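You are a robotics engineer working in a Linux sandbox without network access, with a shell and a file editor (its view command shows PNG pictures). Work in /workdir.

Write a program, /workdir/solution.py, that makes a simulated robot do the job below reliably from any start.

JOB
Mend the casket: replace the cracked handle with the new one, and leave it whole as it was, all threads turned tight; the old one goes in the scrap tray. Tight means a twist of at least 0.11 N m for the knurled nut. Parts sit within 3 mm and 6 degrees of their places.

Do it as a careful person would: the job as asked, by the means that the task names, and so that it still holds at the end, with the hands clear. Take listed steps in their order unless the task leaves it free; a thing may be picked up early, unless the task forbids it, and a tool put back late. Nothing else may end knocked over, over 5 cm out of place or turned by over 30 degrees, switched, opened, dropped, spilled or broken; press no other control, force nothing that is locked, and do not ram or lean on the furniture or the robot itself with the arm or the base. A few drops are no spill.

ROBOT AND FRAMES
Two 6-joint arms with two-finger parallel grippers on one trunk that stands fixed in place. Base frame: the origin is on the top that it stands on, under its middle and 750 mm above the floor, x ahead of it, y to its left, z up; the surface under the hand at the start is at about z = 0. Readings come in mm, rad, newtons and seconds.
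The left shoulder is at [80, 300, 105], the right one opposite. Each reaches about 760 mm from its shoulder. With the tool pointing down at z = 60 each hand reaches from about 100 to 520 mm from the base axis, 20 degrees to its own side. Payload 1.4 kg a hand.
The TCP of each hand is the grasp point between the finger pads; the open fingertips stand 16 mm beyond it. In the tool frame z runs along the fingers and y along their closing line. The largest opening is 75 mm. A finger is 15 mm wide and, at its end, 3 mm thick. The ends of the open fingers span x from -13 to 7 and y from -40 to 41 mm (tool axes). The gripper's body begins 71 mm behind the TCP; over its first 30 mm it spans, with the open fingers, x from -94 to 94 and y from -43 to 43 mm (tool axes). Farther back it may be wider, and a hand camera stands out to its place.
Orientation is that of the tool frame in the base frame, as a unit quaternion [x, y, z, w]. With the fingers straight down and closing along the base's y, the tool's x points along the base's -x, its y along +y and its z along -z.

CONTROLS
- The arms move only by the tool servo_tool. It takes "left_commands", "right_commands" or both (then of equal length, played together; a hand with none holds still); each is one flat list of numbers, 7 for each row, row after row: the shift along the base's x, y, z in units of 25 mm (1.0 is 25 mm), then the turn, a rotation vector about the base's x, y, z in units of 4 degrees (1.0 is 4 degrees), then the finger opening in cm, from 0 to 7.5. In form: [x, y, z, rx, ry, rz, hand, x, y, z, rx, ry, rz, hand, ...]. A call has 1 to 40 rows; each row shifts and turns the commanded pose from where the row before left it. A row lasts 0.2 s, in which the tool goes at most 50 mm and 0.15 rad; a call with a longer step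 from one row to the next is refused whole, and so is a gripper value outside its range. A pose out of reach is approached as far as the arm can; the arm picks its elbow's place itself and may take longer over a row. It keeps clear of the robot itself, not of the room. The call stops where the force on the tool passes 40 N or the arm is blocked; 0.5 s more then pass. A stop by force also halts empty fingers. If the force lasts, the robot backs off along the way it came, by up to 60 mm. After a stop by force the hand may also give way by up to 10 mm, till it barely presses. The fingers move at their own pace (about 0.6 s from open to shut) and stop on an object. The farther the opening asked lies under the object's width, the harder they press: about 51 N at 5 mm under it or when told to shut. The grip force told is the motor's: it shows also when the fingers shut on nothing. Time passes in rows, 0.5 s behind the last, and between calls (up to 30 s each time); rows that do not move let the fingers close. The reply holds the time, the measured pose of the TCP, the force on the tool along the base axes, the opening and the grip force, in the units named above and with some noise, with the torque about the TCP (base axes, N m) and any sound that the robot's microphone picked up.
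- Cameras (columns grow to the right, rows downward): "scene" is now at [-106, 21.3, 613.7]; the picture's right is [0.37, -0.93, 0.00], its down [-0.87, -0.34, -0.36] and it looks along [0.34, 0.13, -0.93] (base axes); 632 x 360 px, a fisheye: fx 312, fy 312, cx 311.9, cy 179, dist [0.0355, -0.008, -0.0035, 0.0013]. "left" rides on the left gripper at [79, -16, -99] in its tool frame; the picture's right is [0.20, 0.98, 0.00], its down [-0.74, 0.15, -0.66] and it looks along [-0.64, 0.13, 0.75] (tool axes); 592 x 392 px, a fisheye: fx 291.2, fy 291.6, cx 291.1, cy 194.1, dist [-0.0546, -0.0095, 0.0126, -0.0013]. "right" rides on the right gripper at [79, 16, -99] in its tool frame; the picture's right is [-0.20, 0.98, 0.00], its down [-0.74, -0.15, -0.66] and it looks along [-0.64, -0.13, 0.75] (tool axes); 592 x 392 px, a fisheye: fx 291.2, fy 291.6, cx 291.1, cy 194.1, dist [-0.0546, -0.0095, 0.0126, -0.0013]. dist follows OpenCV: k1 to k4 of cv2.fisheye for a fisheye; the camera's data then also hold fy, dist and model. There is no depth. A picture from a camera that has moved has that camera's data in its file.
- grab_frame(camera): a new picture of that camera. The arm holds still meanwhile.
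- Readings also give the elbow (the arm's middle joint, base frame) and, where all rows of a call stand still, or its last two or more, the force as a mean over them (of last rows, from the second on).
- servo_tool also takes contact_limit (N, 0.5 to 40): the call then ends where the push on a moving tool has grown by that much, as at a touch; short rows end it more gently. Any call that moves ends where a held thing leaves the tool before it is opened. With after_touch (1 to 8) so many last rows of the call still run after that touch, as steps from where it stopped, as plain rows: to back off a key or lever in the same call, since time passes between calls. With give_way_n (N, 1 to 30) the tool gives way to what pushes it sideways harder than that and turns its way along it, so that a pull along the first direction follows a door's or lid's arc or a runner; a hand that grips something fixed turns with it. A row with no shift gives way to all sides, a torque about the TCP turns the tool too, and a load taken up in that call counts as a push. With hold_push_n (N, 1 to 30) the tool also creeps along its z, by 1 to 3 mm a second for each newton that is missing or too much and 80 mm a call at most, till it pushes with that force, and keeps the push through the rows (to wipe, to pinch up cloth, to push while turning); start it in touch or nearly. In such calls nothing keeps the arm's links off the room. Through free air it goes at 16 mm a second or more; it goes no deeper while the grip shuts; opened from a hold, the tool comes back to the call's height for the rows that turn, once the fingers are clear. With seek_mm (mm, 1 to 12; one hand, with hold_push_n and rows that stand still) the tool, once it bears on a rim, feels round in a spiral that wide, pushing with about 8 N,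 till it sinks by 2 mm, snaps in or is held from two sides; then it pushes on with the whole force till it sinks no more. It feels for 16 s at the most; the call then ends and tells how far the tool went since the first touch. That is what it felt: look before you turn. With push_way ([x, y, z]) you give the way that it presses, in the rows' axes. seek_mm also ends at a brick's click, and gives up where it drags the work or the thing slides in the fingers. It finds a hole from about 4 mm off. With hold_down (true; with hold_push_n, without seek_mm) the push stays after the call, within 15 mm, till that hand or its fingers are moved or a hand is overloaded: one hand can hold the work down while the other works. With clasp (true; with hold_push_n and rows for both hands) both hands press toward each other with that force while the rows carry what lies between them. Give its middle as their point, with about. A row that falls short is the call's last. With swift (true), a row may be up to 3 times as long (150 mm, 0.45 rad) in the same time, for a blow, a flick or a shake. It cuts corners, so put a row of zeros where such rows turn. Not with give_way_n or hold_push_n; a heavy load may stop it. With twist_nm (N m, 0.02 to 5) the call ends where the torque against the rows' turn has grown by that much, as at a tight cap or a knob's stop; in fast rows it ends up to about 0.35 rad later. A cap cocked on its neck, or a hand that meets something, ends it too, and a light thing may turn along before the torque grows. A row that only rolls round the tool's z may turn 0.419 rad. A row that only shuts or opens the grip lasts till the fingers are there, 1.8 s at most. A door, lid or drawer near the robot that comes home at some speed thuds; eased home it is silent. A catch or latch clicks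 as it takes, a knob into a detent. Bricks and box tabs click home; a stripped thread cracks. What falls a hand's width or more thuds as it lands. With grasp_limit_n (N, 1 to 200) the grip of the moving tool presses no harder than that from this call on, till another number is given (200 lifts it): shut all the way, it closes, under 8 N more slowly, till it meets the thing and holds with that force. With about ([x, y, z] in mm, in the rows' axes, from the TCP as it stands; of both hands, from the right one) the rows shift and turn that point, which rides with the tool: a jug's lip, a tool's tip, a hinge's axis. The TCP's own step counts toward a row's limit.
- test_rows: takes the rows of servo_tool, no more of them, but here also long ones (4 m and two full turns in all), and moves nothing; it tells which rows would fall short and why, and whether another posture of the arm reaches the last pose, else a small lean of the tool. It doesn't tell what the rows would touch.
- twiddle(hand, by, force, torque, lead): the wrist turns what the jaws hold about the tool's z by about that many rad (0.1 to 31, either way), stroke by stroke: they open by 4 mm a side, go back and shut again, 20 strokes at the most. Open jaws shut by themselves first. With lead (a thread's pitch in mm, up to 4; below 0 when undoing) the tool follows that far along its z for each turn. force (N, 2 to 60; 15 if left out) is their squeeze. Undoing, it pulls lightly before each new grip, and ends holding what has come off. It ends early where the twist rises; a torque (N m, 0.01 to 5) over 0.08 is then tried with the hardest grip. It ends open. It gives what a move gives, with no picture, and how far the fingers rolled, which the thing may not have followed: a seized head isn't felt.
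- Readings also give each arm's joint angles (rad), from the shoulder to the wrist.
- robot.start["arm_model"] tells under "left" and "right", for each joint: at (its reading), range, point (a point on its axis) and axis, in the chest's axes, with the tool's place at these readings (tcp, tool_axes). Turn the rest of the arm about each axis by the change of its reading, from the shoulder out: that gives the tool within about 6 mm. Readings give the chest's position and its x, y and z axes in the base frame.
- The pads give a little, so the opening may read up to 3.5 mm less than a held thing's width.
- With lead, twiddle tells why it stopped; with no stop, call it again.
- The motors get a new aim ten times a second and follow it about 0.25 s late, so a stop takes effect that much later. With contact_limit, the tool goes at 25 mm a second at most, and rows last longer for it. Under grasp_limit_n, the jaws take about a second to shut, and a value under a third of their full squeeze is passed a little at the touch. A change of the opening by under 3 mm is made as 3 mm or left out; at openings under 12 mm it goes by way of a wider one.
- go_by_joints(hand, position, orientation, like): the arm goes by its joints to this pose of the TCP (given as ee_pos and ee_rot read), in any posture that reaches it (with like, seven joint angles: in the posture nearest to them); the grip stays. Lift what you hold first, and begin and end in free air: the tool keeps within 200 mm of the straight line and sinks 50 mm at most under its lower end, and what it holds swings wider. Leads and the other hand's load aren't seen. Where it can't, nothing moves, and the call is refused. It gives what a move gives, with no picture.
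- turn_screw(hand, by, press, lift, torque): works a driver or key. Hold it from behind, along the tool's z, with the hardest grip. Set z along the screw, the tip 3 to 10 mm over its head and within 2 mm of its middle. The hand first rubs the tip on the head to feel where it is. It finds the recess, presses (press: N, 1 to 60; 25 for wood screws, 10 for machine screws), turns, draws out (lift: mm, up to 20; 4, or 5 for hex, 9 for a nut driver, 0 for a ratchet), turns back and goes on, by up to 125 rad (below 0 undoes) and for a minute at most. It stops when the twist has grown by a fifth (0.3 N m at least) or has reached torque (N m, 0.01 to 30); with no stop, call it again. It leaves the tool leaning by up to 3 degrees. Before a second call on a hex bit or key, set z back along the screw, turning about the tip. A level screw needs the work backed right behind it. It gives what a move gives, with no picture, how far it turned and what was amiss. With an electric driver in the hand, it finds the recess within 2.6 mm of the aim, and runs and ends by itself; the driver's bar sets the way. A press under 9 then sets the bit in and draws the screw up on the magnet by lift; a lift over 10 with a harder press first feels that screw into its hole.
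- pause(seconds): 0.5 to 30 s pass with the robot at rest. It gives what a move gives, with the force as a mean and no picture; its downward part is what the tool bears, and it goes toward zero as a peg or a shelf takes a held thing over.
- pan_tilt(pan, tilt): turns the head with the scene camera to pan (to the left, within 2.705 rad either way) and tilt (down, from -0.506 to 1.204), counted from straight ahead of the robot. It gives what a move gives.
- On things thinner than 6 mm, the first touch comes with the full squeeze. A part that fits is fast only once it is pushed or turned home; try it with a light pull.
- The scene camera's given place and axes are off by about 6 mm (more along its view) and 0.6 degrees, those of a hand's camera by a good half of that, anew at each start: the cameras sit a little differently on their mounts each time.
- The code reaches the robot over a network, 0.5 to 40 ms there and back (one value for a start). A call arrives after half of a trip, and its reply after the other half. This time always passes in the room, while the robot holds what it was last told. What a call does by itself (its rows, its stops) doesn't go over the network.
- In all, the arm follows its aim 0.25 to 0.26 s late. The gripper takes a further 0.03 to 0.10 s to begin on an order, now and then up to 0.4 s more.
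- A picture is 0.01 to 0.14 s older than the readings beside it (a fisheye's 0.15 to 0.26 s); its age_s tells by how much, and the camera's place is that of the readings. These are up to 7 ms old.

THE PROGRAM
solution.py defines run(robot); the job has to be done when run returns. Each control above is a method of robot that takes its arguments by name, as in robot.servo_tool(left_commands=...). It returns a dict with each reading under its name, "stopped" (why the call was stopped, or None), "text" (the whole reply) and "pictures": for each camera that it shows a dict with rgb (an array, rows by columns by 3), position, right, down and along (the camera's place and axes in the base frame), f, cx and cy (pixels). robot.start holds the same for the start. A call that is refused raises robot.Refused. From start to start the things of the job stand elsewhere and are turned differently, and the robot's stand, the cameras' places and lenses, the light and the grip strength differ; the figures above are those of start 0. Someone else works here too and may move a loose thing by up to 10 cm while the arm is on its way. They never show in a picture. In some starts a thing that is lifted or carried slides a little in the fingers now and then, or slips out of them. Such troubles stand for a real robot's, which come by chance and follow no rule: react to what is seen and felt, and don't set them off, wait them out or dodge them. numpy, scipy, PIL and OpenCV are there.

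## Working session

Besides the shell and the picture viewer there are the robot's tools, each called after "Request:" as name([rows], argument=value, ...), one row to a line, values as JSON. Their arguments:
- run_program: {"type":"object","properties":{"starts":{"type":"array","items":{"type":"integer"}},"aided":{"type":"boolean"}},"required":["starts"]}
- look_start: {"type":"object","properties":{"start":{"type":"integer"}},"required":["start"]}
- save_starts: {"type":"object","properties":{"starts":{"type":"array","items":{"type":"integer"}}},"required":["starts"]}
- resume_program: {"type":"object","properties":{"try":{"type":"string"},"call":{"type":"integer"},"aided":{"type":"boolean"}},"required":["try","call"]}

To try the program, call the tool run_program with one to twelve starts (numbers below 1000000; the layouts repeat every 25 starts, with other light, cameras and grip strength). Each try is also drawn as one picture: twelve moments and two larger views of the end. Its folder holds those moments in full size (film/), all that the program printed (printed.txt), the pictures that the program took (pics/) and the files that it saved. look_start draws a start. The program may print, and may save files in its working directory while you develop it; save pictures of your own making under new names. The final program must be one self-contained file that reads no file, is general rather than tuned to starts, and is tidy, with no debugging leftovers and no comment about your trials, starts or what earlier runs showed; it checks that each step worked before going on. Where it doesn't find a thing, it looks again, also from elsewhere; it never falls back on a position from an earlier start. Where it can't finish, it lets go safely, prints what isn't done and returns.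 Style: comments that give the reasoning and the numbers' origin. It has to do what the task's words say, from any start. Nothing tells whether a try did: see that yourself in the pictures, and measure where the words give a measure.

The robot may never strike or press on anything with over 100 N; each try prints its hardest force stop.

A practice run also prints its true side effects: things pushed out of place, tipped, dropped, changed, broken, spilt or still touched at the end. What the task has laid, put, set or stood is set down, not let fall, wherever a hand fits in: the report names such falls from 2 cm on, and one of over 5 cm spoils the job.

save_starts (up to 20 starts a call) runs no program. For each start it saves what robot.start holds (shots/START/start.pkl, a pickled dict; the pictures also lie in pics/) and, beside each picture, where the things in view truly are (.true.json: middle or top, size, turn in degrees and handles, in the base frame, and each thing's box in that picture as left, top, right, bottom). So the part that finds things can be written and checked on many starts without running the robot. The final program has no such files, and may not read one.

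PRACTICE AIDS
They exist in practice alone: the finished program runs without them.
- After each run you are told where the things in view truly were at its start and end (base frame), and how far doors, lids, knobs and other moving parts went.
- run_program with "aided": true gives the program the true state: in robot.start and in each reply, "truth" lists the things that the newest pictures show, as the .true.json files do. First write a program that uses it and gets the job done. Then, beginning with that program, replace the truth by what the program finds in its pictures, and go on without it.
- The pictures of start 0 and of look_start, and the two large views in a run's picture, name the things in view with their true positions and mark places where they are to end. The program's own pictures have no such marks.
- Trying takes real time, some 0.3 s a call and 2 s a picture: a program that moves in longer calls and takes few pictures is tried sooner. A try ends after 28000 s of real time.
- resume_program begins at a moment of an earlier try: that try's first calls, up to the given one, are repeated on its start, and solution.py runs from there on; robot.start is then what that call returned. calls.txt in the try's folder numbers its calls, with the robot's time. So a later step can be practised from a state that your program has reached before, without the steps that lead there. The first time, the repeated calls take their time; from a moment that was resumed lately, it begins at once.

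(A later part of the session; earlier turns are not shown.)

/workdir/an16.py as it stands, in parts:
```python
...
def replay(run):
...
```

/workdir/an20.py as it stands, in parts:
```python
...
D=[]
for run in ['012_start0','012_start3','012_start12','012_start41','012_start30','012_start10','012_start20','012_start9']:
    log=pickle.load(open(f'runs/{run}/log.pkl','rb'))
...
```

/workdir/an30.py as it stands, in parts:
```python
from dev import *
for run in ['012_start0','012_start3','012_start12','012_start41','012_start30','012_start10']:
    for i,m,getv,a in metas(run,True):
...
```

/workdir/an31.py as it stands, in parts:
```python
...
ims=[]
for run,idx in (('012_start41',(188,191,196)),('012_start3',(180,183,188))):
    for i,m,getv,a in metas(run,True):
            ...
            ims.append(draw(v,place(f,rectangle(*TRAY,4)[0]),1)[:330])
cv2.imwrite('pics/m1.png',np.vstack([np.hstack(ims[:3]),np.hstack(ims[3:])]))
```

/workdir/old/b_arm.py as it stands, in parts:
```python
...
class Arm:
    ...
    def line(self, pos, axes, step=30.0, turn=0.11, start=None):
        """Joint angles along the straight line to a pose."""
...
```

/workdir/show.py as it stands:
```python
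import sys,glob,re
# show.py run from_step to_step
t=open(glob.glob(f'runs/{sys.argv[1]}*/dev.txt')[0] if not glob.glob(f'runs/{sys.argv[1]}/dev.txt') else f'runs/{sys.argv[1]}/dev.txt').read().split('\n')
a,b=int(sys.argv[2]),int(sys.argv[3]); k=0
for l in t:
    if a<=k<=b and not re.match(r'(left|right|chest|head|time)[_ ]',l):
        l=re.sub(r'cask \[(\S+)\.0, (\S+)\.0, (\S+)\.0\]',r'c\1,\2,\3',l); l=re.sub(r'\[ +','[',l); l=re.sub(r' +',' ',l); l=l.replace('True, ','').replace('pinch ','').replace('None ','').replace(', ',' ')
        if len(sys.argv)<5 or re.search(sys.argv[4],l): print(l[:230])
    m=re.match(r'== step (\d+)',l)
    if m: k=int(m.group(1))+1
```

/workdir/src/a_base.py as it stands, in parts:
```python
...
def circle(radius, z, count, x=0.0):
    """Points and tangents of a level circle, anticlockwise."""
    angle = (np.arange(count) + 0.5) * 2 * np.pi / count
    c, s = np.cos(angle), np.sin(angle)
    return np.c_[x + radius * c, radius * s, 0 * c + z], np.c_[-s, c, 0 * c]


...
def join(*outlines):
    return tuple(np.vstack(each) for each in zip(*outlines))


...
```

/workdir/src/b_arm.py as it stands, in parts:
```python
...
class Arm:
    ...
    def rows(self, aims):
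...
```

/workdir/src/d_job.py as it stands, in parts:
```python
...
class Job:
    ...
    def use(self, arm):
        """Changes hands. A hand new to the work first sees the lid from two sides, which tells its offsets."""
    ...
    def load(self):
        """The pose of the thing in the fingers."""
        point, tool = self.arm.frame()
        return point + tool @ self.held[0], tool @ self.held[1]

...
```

Request:
run_program(starts=[0,3,9,41], aided=true)

```text
start 0: the program ran to its end; ended at 322 s after 150 calls; force stops 0; side effects: none; picture: runs/015_start0/film.png
truly, at the start (base frame, mm): green casket middle [201.0, 122.0, 42.0], turned -92.0 degrees; new handle middle [387.0, 112.0, 18.0], turned 56.0 degrees; knurled nut middle [205.0, 202.0, 81.0], turned -92.0 degrees; knurled nut middle [199.0, 42.0, 81.0], turned -92.0 degrees; cracked handle middle [202.0, 122.0, 79.0], turned -92.0 degrees; scrap tray top [245.0, 367.0, 4.0], turned -90.0 degrees; red box bag middle [395.0, -380.0, 56.0], turned -90.0 degrees; corner guard middle [352.0, -188.0, 21.0], turned 180.0 degrees; leather rosette middle [417.0, -155.0, 27.0], turned -90.0 degrees; corner guard middle [292.0, -188.0, 21.0], turned 180.0 degrees; peg board middle [357.0, -155.0, 15.0], turned -90.0 degrees; scrap tray middle [245.0, 367.0, 13.0], turned -90.0 degrees; corner guard middle [352.0, -122.0, 21.0], turned 90.0 degrees; corner guard middle [292.0, -122.0, 21.0], turned 90.0 degrees; beeswax stick middle [370.0, 520.0, 28.0], turned -82.0 degrees; leaflet middle [639.0, -380.0, 133.0], turned -90.0 degrees
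truly, at the end (base frame, mm): green casket middle [200.0, 123.0, 42.0], turned -92.0 degrees; new handle middle [387.0, 112.0, 18.0], turned 56.0 degrees; handle collar middle [204.0, 203.0, 71.0], turned -92.0 degrees; handle collar middle [199.0, 43.0, 71.0], turned -92.0 degrees; knurled nut middle [163.0, 175.0, 69.0], turned -146.0 degrees; knurled nut middle [175.0, 15.0, 69.0], turned 10.0 degrees; cracked handle middle [202.0, 123.0, 80.0], turned -92.0 degrees; scrap tray top [245.0, 367.0, 4.0], turned -90.0 degrees; red box bag middle [395.0, -380.0, 56.0], turned -90.0 degrees; corner guard middle [292.0, -122.0, 21.0], turned 90.0 degrees; corner guard middle [352.0, -122.0, 21.0], turned 90.0 degrees; corner guard middle [292.0, -188.0, 21.0], turned 180.0 degrees; corner guard middle [352.0, -188.0, 21.0], turned 180.0 degrees; peg board middle [357.0, -155.0, 15.0], turned -90.0 degrees; leather rosette middle [417.0, -155.0, 27.0], turned -90.0 degrees; scrap tray middle [245.0, 367.0, 13.0], turned -90.0 degrees
Trouble: a nut is still on its thread
Trouble: the fingers are 0 mm apart, not 24
Trouble: a nut is nowhere to be seen
FAILED 2 unscrewing a nut
FAILED 2 unscrewing a nut
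real 240 cpu 9 calls 151

start 3: the program ran to its end; ended at 343 s after 182 calls; force stops 0; side effects: none; picture: runs/015_start3/film.png
truly, at the start (base frame, mm): green casket middle [164.0, 38.0, 42.0], turned -115.0 degrees; new handle middle [381.0, 48.0, 18.0], turned 144.0 degrees; knurled nut middle [199.0, 110.0, 81.0], turned -115.0 degrees; knurled nut middle [132.0, -35.0, 81.0], turned -115.0 degrees; cracked handle middle [166.0, 37.0, 79.0], turned -115.0 degrees; scrap tray top [245.0, 267.0, 4.0], turned -90.0 degrees; leather rosette middle [417.0, -255.0, 27.0], turned -90.0 degrees; corner guard middle [352.0, -288.0, 21.0], turned 180.0 degrees; peg board middle [357.0, -255.0, 15.0], turned -90.0 degrees; corner guard middle [352.0, -222.0, 21.0], turned 90.0 degrees; corner guard middle [292.0, -288.0, 21.0], turned 180.0 degrees; beeswax stick middle [370.0, 420.0, 28.0], turned -82.0 degrees; corner guard middle [292.0, -222.0, 21.0], turned 90.0 degrees; scrap tray middle [245.0, 267.0, 13.0], turned -90.0 degrees; black spindle nut middle [290.0, 410.0, 8.0], turned -90.0 degrees; red box bag middle [395.0, -480.0, 56.0], turned -90.0 degrees
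truly, at the end (base frame, mm): green casket middle [164.0, 39.0, 42.0], turned -115.0 degrees; new handle middle [381.0, 48.0, 18.0], turned 144.0 degrees; handle collar middle [198.0, 111.0, 71.0], turned -114.0 degrees; handle collar middle [132.0, -35.0, 71.0], turned -115.0 degrees; knurled nut middle [150.0, 100.0, 69.0], turned 175.0 degrees; knurled nut middle [132.0, -35.0, 87.0], turned -106.0 degrees; cracked handle middle [165.0, 38.0, 80.0], turned -115.0 degrees; scrap tray top [245.0, 267.0, 4.0], turned -90.0 degrees; red box bag middle [395.0, -480.0, 56.0], turned -90.0 degrees; corner guard middle [292.0, -288.0, 21.0], turned 180.0 degrees; corner guard middle [352.0, -288.0, 21.0], turned 180.0 degrees; peg board middle [357.0, -255.0, 15.0], turned -90.0 degrees; corner guard middle [292.0, -222.0, 21.0], turned 90.0 degrees; corner guard middle [352.0, -222.0, 21.0], turned 90.0 degrees; leather rosette middle [417.0, -255.0, 27.0], turned -90.0 degrees; scrap tray middle [245.0, 267.0, 13.0], turned -90.0 degrees
Trouble: a nut is still on its thread
Trouble: a nut is still on its thread
Trouble: a nut is still on its thread
FAILED 2 unscrewing a nut
FAILED 2 unscrewing a nut
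real 269 cpu 10 calls 183

start 9: the program ran to its end; ended at 322 s after 163 calls; force stops 0; side effects: case nut1 on the floor; picture: runs/015_start9/film.png
truly, at the start (base frame, mm): green casket middle [357.0, 20.0, 42.0], turned -91.0 degrees; new handle middle [169.0, 99.0, 18.0], turned 137.0 degrees; handle collar middle [360.0, 100.0, 71.0], turned -91.0 degrees; handle collar middle [357.0, -60.0, 71.0], turned -91.0 degrees; knurled nut middle [360.0, 100.0, 81.0], turned -91.0 degrees; knurled nut middle [357.0, -60.0, 81.0], turned -91.0 degrees; cracked handle middle [359.0, 20.0, 79.0], turned -91.0 degrees; scrap tray top [245.0, 317.0, 4.0], turned -90.0 degrees; corner guard middle [352.0, -238.0, 21.0], turned 180.0 degrees; leather rosette middle [417.0, -205.0, 27.0], turned -90.0 degrees; red box bag middle [395.0, -430.0, 56.0], turned -90.0 degrees; peg board middle [357.0, -205.0, 15.0], turned -90.0 degrees; corner guard middle [292.0, -238.0, 21.0], turned 180.0 degrees; corner guard middle [352.0, -172.0, 21.0], turned 90.0 degrees; scrap tray middle [245.0, 317.0, 13.0], turned -90.0 degrees; corner guard middle [292.0, -172.0, 21.0], turned 90.0 degrees
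truly, at the end (base frame, mm): green casket middle [354.0, 23.0, 42.0], turned -92.0 degrees; new handle middle [169.0, 99.0, 18.0], turned 137.0 degrees; handle collar middle [359.0, 102.0, 71.0], turned -92.0 degrees; handle collar middle [352.0, -58.0, 71.0], turned -92.0 degrees; knurled nut middle [318.0, 76.0, 69.0], turned -141.0 degrees; cracked handle middle [356.0, 23.0, 80.0], turned -92.0 degrees; corner guard middle [352.0, -172.0, 21.0], turned 90.0 degrees; corner guard middle [292.0, -172.0, 21.0], turned 90.0 degrees; red box bag middle [395.0, -430.0, 56.0], turned -90.0 degrees; leather rosette middle [417.0, -205.0, 27.0], turned -90.0 degrees; peg board middle [357.0, -205.0, 15.0], turned -90.0 degrees; corner guard middle [352.0, -238.0, 21.0], turned 180.0 degrees; corner guard middle [292.0, -238.0, 21.0], turned 180.0 degrees; leaflet middle [572.0, 108.0, 133.0], turned -85.0 degrees; leaflet middle [639.0, -430.0, 133.0], turned -90.0 degrees; scrap tray middle [245.0, 317.0, 13.0], turned -90.0 degrees
Trouble: a nut is still on its thread
Trouble: the fingers are 0 mm apart, not 24
SOUND 158 ['heard: thud']
SOUND 159 ['heard: thud']
Trouble: a nut is nowhere to be seen
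FAILED 2 unscrewing a nut
FAILED 2 unscrewing a nut
real 244 cpu 10 calls 164

start 41: the program ran to its end; ended at 203 s after 119 calls; force stops 0; side effects: none; picture: runs/015_start41/film.png
truly, at the start (base frame, mm): green casket middle [373.0, 259.0, 42.0], turned -106.0 degrees; new handle middle [208.0, 19.0, 18.0], turned 19.0 degrees; handle collar middle [396.0, 336.0, 71.0], turned -106.0 degrees; handle collar middle [352.0, 182.0, 71.0], turned -106.0 degrees; knurled nut middle [396.0, 336.0, 81.0], turned -106.0 degrees; knurled nut middle [352.0, 182.0, 81.0], turned -106.0 degrees; cracked handle middle [374.0, 259.0, 79.0], turned -106.0 degrees; scrap tray top [200.0, 207.0, 4.0], turned -169.0 degrees; red box bag middle [395.0, -330.0, 56.0], turned -90.0 degrees; corner guard middle [352.0, -138.0, 21.0], turned 180.0 degrees; leaflet middle [592.0, 202.0, 133.0], turned -92.0 degrees; corner guard middle [292.0, -138.0, 21.0], turned 180.0 degrees; leather rosette middle [417.0, -105.0, 27.0], turned -90.0 degrees; peg board middle [357.0, -105.0, 15.0], turned -90.0 degrees; leaflet middle [639.0, -330.0, 133.0], turned -90.0 degrees; scrap tray middle [200.0, 207.0, 13.0], turned -169.0 degrees
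truly, at the end (base frame, mm): green casket middle [372.0, 262.0, 42.0], turned -105.0 degrees; new handle middle [208.0, 19.0, 18.0], turned 19.0 degrees; handle collar middle [394.0, 339.0, 71.0], turned -105.0 degrees; handle collar middle [353.0, 185.0, 71.0], turned -105.0 degrees; knurled nut middle [394.0, 339.0, 87.0], turned 36.0 degrees; knurled nut middle [353.0, 185.0, 81.0], turned -105.0 degrees; cracked handle middle [374.0, 262.0, 80.0], turned -105.0 degrees; scrap tray top [200.0, 207.0, 4.0], turned -169.0 degrees; red box bag middle [395.0, -330.0, 56.0], turned -90.0 degrees; leaflet middle [592.0, 202.0, 133.0], turned -92.0 degrees; beeswax stick middle [370.0, 570.0, 28.0], turned -82.0 degrees; scrap tray middle [200.0, 207.0, 13.0], turned -169.0 degrees; black spindle nut middle [290.0, 560.0, 8.0], turned -90.0 degrees; corner guard middle [292.0, -138.0, 21.0], turned 180.0 degrees; corner guard middle [352.0, -138.0, 21.0], turned 180.0 degrees; brass spacer middle [215.0, 565.0, 6.0], turned -90.0 degrees
Trouble: a nut is still on its thread
Trouble: a nut is still on its thread
Trouble: a nut is still on its thread
FAILED 1 unscrewing a nut
FAILED 1 unscrewing a nut
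real 153 cpu 7 calls 120
```

```bash
cd /workdir; python3 show.py 015_start9 2 2 | tail -32 | cut -c1-200; python3 show.py 015_start3 2 2 'pulled|gauge|on stud|Trouble' | cut -c1-200
```

```text
115 t252 turned 2.70 80.2 [-1.66 -0.77 -4. ] [-78.4 -2.5 91.2] w 23.5 F [-3.9 8.1 0.1] Mz -0.09 c355,23,42 -92.0 0 col[-80 -2 71]-92/0 nut[-80 -2 87]102/0
117 t260 turned 2.70 80.6 [-1.13 -1.03 -4. ] [-78. -2.5 92.3] w 23.5 F [-4.5 9.4 -1. ] Mz -0.09 c354,23,42 -92.0 0 col[-80 -3 71]-92/0 nut[-80 -2 87]-106/0
119 t268 turned 2.70 81.0 [-1.64 -1.06 -4. ] [-78.9 -1.2 93.9] w 23.8 F [-3.7 9.1 -5.4] Mz -0.04 c354,23,42 -92.0 0 col[-80 -3 71]-92/0 nut[-80 -2 90]47/0
121 t269 gauge (475 32 7 6) [-79.1 -2.1 94.1] w 23.8 F [-4.8 10.3 -5.1] Mz -0.08 c354,23,42 -92.0 0 col[-80 -3 71]-92/0 nut[-80 -2 90]48/0
 sight nut [-79.3 -1.14 81. ] 0.5 1.0
 on stud [-80.05 -0.04 81.87]
126 t274 gauge (521 53 2 6) [-79.4 0.3 89.8] w 23.5 F [0.1 -1.6 0.3] Mz 0.04 c354,23,42 -92.0 0 col[-80 -2 71]-92/0 nut[-80 -2 88]50/0
 sight nut [-79. 0.62 81.87] 0.49 0.96
 on stud [-79.8 -0.2 81.15]
129 t277 pulled (497 66 1 6) [-79.7 0.3 89.9] w 23.5 F [3.6 -4.2 0.5] Mz -0.04 c354,23,42 -92.0 0 col[-80 -2 71]-92/0 nut[-80 -2 88]50/0
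Trouble: a nut is still on its thread
135 t283 over (596 39 3 6) [-78.8 0.1 119.7] w 36.4 F [-6.3 9.3 -4.4] Mz -0.04 c354,23,42 -92.0 0 col[-80 -2 71]-92/0 nut[-80 -2 87]50/0
 sight nut [-79.93 -0.27 80.15] 0.62 1.0
 on stud [-79.83 -0.16 80.32]
138 t288 over (474 39 4 6) [-80.2 2. 116.7] w 36.4 F [-6.1 4.5 -3.4] Mz 0.07 c354,23,42 -92.0 0 col[-80 -2 71]-92/0 nut[-80 -2 87]50/0
142 t292 gauge (459 47 1 6) [-80. -1.7 90. ] w 36.4 F [-6.5 6.3 -3.7] Mz 0.05 c354,23,42 -92.0 0 col[-80 -2 71]-92/0 nut[-80 -2 87]50/0
 sight nut [-80.44 0.18 80.32] 0.52 1.0
 on stud [-80.03 -0.06 80.61]
146 t300 turned 2.70 81.0 [2.57 -0.84 2.28] [-81.7 3. 92.8] w 24.1 F [-4.9 8.7 -4.3] Mz -0.06 c354,23,42 -92.0 0 col[-80 -2 71]-92/0 nut[-79 -1 91]-156/1
150 t310 turned 2.70 81.0 [1.02 -1.09 -1.98] [-82.4 3. 93.7] w 23.8 F [-5.4 9.7 -3.8] Mz -0.08 c354,23,42 -92.0 0 col[-80 -3 71]-92/0 nut[-79 -1 90]-10/0
152 t311 gauge (472 30 2 6) [-78.7 1.8 93.1] w 23.8 F [-5.6 9.9 -4.5] Mz -0.04 c354,23,42 -92.0 0 col[-80 -3 71]-92/0 nut[-79 0 91]-9/0
 sight nut [-76.04 -1.85 81. ] 0.5 0.99
 on stud [-78.16 1.26 83.37]
Trouble: the fingers are 0 mm apart not 24
SOUND 158 ['heard: thud']
SOUND 159 ['heard: thud']
161 t320 over (643 41 3 6) [-79.2 3.1 117.8] w 39.1 F [-7.6 8.1 -3.9] Mz 0.01 c354,23,42 -92.0 0 col[-81 -1 71]-92/0
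 sight nut 0.21 0.0
Trouble: a nut is nowhere to be seen
FAILED 2 unscrewing a nut
real 244 cpu 10 calls 164

 on stud [-80.11 0.09 74.6 ]
109 t259 gauge (606 37 0 6) [-81.3 0.8 87.2] w 24.1 F [0.9 -5.2 3.3] Mz -0.04 c164,39,42 -115.0 0 col[-80 -2 71]-115/0 nut[-81 -2 88]-158/2
 on stud [-80.12 -0.24 80.88]
115 t266 gauge (614 34 1 6) [-79.2 0.7 85.2] w 23.4 F [1.4 -5. 2.1] Mz -0.05 c164,39,42 -115.0 0 col[-80 -2 71]-115/0 nut[-81 -2 87]-158/0
 on stud [-79.96 -0.03 81.15]
118 t268 pulled (611 25 1 6) [-79.1 0.7 85.5] w 23.4 F [-0.6 -1. -1.6] Mz -0.01 c164,39,42 -115.0 0 col[-80 -2 71]-115/0 nut[-81 -2 88]-158/0
Trouble: a nut is still on its thread
 on stud [-80.13 0.11 81.19]
134 t286 gauge (638 72 1 6) [-79.6 1.3 86.8] w 36.4 F [0.2 -6.3 1.2] Mz 0.02 c164,39,42 -115.0 0 col[-80 -2 71]-115/0 nut[-81 -2 87]-158/0
 on stud [-80.27 -0.2 80.9 ]
140 t295 gauge (605 31 1 6) [-79.5 -0.5 88.3] w 23.8 F [0.9 -4. 3.4] Mz -0.09 c164,39,42 -115.0 0 col[-81 -2 71]-115/0 nut[-81 -1 88]48/1
 on stud [-80.02 -0.04 80.41]
146 t302 gauge (615 39 1 6) [-78.3 1.5 83.4] w 23.8 F [0.6 -8.1 2. ] Mz -0.02 c164,39,42 -115.0 0 col[-81 -2 71]-115/0 nut[-80 -1 87]48/0
 on stud [-80.34 0.28 80.46]
149 t304 pulled (612 33 2 6) [-78.4 1.5 83.5] w 23.8 F [1.4 -2.1 -2. ] Mz -0.04 c164,39,42 -115.0 0 col[-81 -2 71]-115/0 nut[-81 -1 88]48/0
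Trouble: a nut is still on its thread
 on stud [-80.33 0.27 80.39]
165 t322 gauge (633 71 2 6) [-80.8 2. 86.4] w 36.7 F [0.5 0.4 -2.3] Mz 0.0 c164,39,42 -115.0 0 col[-81 -2 71]-115/0 nut[-81 -1 87]48/0
 on stud [-80.1 -0.07 81.24]
171 t331 gauge (608 32 1 6) [-80.3 -0.1 89.3] w 23.4 F [0.6 -3.1 2.9] Mz -0.07 c164,39,42 -115.0 0 col[-81 -2 71]-115/0 nut[-81 -2 88]-107/1
 on stud [-80.07 -0.15 80.22]
176 t337 gauge (593 26 1 6) [-80.2 -0.3 89.2] w 23.8 F [-0.6 6.9 0.6] Mz 0.04 c164,39,42 -115.0 0 col[-81 -2 71]-115/0 nut[-81 -2 88]-106/0
 on stud [-79.93 -0.06 81.12]
179 t339 pulled (582 27 1 6) [-80.3 -0.3 89.3] w 23.8 F [0.4 1.1 -0.3] Mz -0.04 c164,39,42 -115.0 0 col[-81 -2 71]-115/0 nut[-81 -2 88]-106/0
Trouble: a nut is still on its thread
```

```bash
cd /workdir; cat an16.py | head -30; python3 - <<'E'
import pickle
log=pickle.load(open('/workdir/runs/015_start9/log.pkl','rb'))
print(log[127][0], log[127][2]['text'][:1500])
E
```

```text
from dev import *
def replay(run):
    log=load(run); st=log[0][2]; a=Arm(Fake(st),'left')
    aim=a.q.copy(); pos,ax,_=a.forward(aim); out=[]
    for i,(n,kw,r) in enumerate(log[1:],1):
        if n=='servo_tool' and 'left_commands' in kw:
            rows=np.array(kw['left_commands']).reshape(-1,7); aims=[aim.copy()]
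            for row in rows:
                pos=pos+row[:3]*25; ax=turned(np.radians(row[3:6]*4))@ax
                for _ in range(10):
                    p,A,J=a.forward(aim); aim=aim+np.linalg.solve(J,np.r_[pos-p,rotvec(ax@A.T)])
                aims.append(aim.copy())
            q0=a.q.copy(); a.read(r)
            nxt=log[i+1] if i+1<len(log) else None
            q2=None
            if nxt and nxt[0]=='pause':
                q1=a.q.copy(); a.read(nxt[2]); q2=a.q.copy(); a.read(r)
            out.append(dict(i=i,aims=np.array(aims),q0=q0,q=a.q.copy(),q2=q2,w=a.width,swift=kw.get('swift'),p=a.forward(a.q,PINCH)[0],F=a.force,stopped=r['stopped']))
    return a,out
if __name__=='__main__':
    np.set_printoptions(precision=1,suppress=True,linewidth=220)
    for run in sys.argv[1:]:
        a,out=replay(run)
        for o in out:
            print(o['i'],len(o['aims'])-1,'S' if o['swift'] else ' ','p',o['p'].round(),'w',round(o['w']),'dq',((o['q']-o['q0'])*1e3).round(),'lag',((o['aims'][-1]-o['q'])*1e3).round(), 'later' ,None if o['q2'] is None else ((o['q2']-o['q'])*1e3).round())
servo_tool time_s: 275.7
left_ee_pos: [347.5, -63.5, 107.7]
left_ee_rot: [0.451, 0.871, -0.096, 0.172]
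left_ft_force: [2.6, -3.1, 1.0]
left_moment: [-0.05, -0.03, -0.04]
left_gripper_width: 23.5
left_grip_force: 51.2
left_joint angles: [0.894, 0.559, 0.0, 1.182, 1.005, 1.536, -0.054]
left_elbow: [160.1, 175.0, 329.0]
right_ee_pos: [283.7, -408.7, 180.6]
right_ee_rot: [0.221, 0.97, -0.021, 0.096]
right_ft_force: [-0.2, 0.0, -0.1]
right_moment: [-0.02, 0.03, -0.04]
right_gripper_width: 75.1
right_grip_force: 0.0
right_joint angles: [-0.454, -0.079, 0.0, 1.662, 1.361, 1.567, -0.005]
right_elbow: [59.0, -299.9, 367.9]
left joints allow a turn about the tool's z of: [2.094, -2.094]
chest position: [-0.1, 0.1, 104.9]
chest axes: [[1.0, 0.0, 0.0], [0.0, 1.0, 0.0], [0.0, 0.0, 1.0]]
head pan, tilt: [0.0, 1.201]
```

```bash
cd /workdir; cat > an32.py <<'E'
from an16 import *
import matplotlib; matplotlib.use('Agg')
E
python3 -c "import matplotlib" 2>&1 | tail -1; cat > an32.py <<'E'
from an16 import *
np.set_printoptions(precision=1,suppress=True,linewidth=220)
runs=['012_start0','012_start3','012_start9','012_start12','012_start41','012_start30','012_start10','012_start20']
W,H=400,300; ims=[]
data={}
for run in runs:
    a,out=replay(run); rows=[]
    for o in out:
        if o['q2'] is None or o['stopped'] or o['p'][2]<104 or len(o['aims'])<4: continue
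        q=o['q2']; lag=(o['aims'][-1]-q)*1e3; d=np.sign(o['aims'][-1]-o['aims'][-3]); big=np.abs(o['aims'][-1]-o['aims'][-3])>2e-3
        big&=np.abs(q-o['q0'])>0.03
        r=np.linalg.norm(o['p'][:2]-a.points[0,:2]); rows.append((r,lag,d,big))
    data[run]=rows
for j in range(6):
    im=np.full((H,W,3),255,np.uint8); cv2.line(im,(0,150),(W,150),(0,0,0),1)
    for v in (-40,-20,20,40): cv2.line(im,(0,150-3*v),(W,150-3*v),(220,220,220),1)
    for k,run in enumerate(runs):
        col=[(0,0,255),(0,160,0),(255,0,0),(0,160,255),(255,0,255),(160,160,0),(0,0,0),(120,120,120)][k]
        for r,lag,d,big in data[run]:
            if big[j]: cv2.circle(im,(int((r-80)*0.9),int(150-3*lag[j])),3,col,-1 if d[j]>0 else 1)
    cv2.putText(im,f'J{j} lag vs r (80..520)',(5,15),0,0.5,(0,0,0),1); ims.append(im)
cv2.imwrite('pics/m1.png',np.vstack([np.hstack(ims[:3]),np.hstack(ims[3:])]))
E
python3 an32.py
```

```text
ModuleNotFoundError: No module named 'matplotlib'
```

View /workdir/pics/m1.png

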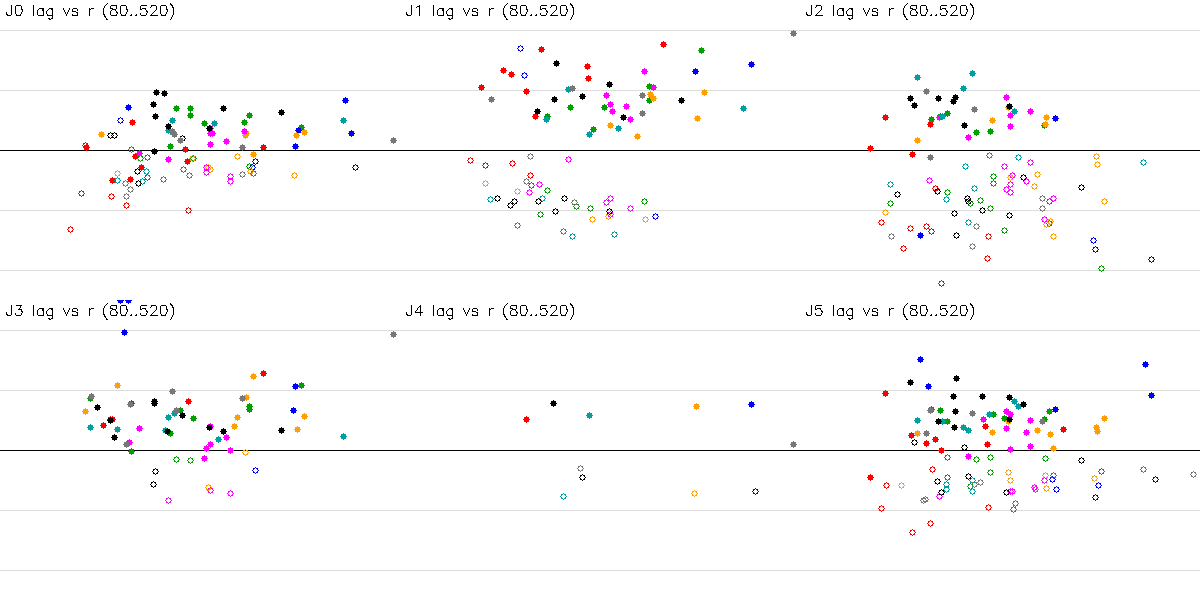

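```bash
cd /workdir; cat > an33.py <<'E'
from an16 import *
np.set_printoptions(precision=1,suppress=True,linewidth=220)
for run in ['015_start0','015_start3','015_start9','015_start41','012_start12','012_start30','012_start10']:
    a,out=replay(run); obs={(j,s):[] for j in range(6) for s in (1,-1)}
    for o in out:
        if o['stopped']: break
        if o['i']>170: break
        if o['w']<30 or len(o['aims'])<5: continue
        A=o['aims']; lag=(A[-1]-o['q'])*1e3
        for j in range(6):
            d=np.diff(A[:,j]); s=np.sign(d[-2])
            k=len(d)-1
            while k>=0 and d[k]*s>=-1e-4: k-=1
            if abs(A[-1,j]-A[k+1,j])>0.06: obs[j,s].append(lag[j]*s)
    print(run)
    for j in range(6):
        print('  ',j,' | '.join(' '.join(f'{v:.0f}' for v in obs[j,s][:22]) for s in (1,-1)))
E
python3 an33.py
```

```text
Traceback (most recent call last):
  File "/workdir/an33.py", line 14, in <module>
    if abs(A[-1,j]-A[k+1,j])>0.06: obs[j,s].append(lag[j]*s)
                                   ~~~^^^^^
KeyError: (0, np.float64(0.0))
```

```bash
cd /workdir; sed -i 's/if abs(A\[-1,j\]-A\[k+1,j\])>0.06:/if s and abs(A[-1,j]-A[k+1,j])>0.06:/' an33.py; python3 an33.py
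```

```text
015_start0
   0 4 4 -1 10 6 5 8 9 -2 10 6 3 4 2 8 3 3 1 3 4 -1 5 | 8 11
   1 11 13 30 18 15 | 13 17 6 15 22 15 10 12 5 7 5 12 -3 8 16 19 17 20 20 19 17 21
   2 1 19 17 17 14 16 17 14 15 12 11 10 12 8 13 13 12 17 14 15 15 16 | 15 19 21 39 22 17 13
   3 5 9 13 6 7 10 5 7 9 8 7 3 20 12 15 10 | -2 13 16 12 7
   4  | 
   5 16 16 | 14 19 22 35 39 40 33 36 43 34 38 39 16 16 33 20 20 39 44 39 37 42
015_start3
   0 3 10 6 7 8 5 7 5 8 3 6 -2 2 2 3 2 5 2 5 2 4 2 | 9 9
   1 14 9 16 7 11 | 15 12 18 19 18 15 17 13 20 18 16 18 14 17 25 25 30 29 34 26 34 38
   2 12 9 17 10 17 17 11 12 12 14 13 12 12 9 12 12 15 14 25 22 27 15 | 17 17 21 26 21 1 -8 2 7
   3 24 31 12 11 12 17 | 17 14 11 11 16 12 16 16 19 11 21 20 19 18 16 23 21 30 18 29
   4  | 
   5 13 | 18 15 40 36 43 37 40 41 42 36 47 43 41 36 21 25 41 42 46 43 44 41
015_start9
   0 3 8 6 6 7 6 8 5 6 7 5 5 8 -1 | 5 1 5 6 8 6 7 7 7 6 6 6 6 7 5 6 6 6 8
   1 30 25 32 32 34 27 35 32 34 38 31 37 38 35 30 37 42 30 27 40 | 17 26 24 19 18 18 19 19 20 17 14 17 13 22 24
   2 18 11 17 20 21 20 14 14 14 15 15 15 13 9 13 8 10 17 15 | 43 21 23 31 29 34 21 32 28 31 37 25 33 36 32 22 38 45 25 33 24 42
   3 33 7 12 18 30 11 26 24 25 29 21 26 25 28 21 29 31 20 22 13 26 10 | 15 14 18 18 14 17 16 19 16 14 15 13 15 13 23 21
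   4  | 15 13 16 15 17 15 16 16 15 14 13 13 12 12 16 20 10 11 22
   5 21 | 21 28 42 39 42 34 40 39 39 42 42 42 43 36 23 29 42 21 43 42 42 43
015_start41
   0 10 9 9 8 5 3 5 7 3 3 6 3 3 6 9 2 5 6 | 12 6 6
   1 21 22 14 17 15 | 14 18 22 24 25 22 23 23 26 20 20 22 23 23 24 22
   2 13 9 18 7 16 15 12 16 15 21 10 13 16 16 15 18 7 16 7 | 26 23 16 17 14 10 14 9
   3 22 14 10 8 11 | 9 15 11 11
   4  | 
   5 18 17 30 | 15 24 40 22 43 46 30 47 44 44 50 45 44 35 31 28 39
012_start12
   0 -1 6 4 5 3 3 5 4 5 2 3 1 4 5 6 6 3 3 4 3 6 | 3 7
   1 18 9 17 | 15 25 21 18 21 19 21 18 17 18 18 18 22 22 20 28 27 31 31 32 32 29
   2 16 11 15 9 9 16 17 18 11 15 17 12 15 19 22 19 19 21 28 25 29 29 | 35 4 11 3 24 27
   3 35 7 3 7 9 8 7 16 12 9 13 12 9 16 16 25 27 | 11 16 13 14 14 14 16 10 11 16 15 17 14 15
   4 15 | 15
   5 21 15 | 22 22 17 39 41 41 35 39 42 41 40 43 40 23 23 39 37 42 42 42 43 40
012_start30
   0 9 10 5 4 7 5 7 9 7 5 6 7 5 9 7 9 9 8 9 7 6 8 | 12 10
   1 21 11 | 20 16 13 16 18 15 19 20 24 13 20 25 25 18 30 27 30 28 27 27 29 24
   2 19 12 9 9 14 12 10 10 13 14 4 12 13 15 11 11 15 13 11 20 20 17 | 31 22 18 24 8 -2
   3 15 22 23 15 10 | 14 11 8 8 12 12 10 9 14
   4  | 
   5 14 22 30 | 14 21 29 43 45 43 45 40 43 42 44 43 44 43 26 29 43 40 40 42 40 40
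012_start10
   0 -2 8 2 -1 0 3 1 4 5 2 6 6 9 7 5 5 8 8 10 14 13 16 | 5 12 8
   1 17 16 13 | 13 17 16 14 16 14 18 21 15 18 16 14 14 16 21 14 13 17 15 12 17 13
   2 11 17 11 12 12 14 12 14 18 15 20 14 17 16 20 12 15 7 8 7 13 7 | 27 18 18 14 17 26 24
   3 12 11 20 11 | 6 9 13 14 14 13 10 14 11 13 12 11 11
   4  | 
   5 10 17 26 | 18 25 42 47 44 30 42 41 41 40 37 41 35 27 28 41 38 36 35 33 32 32
```

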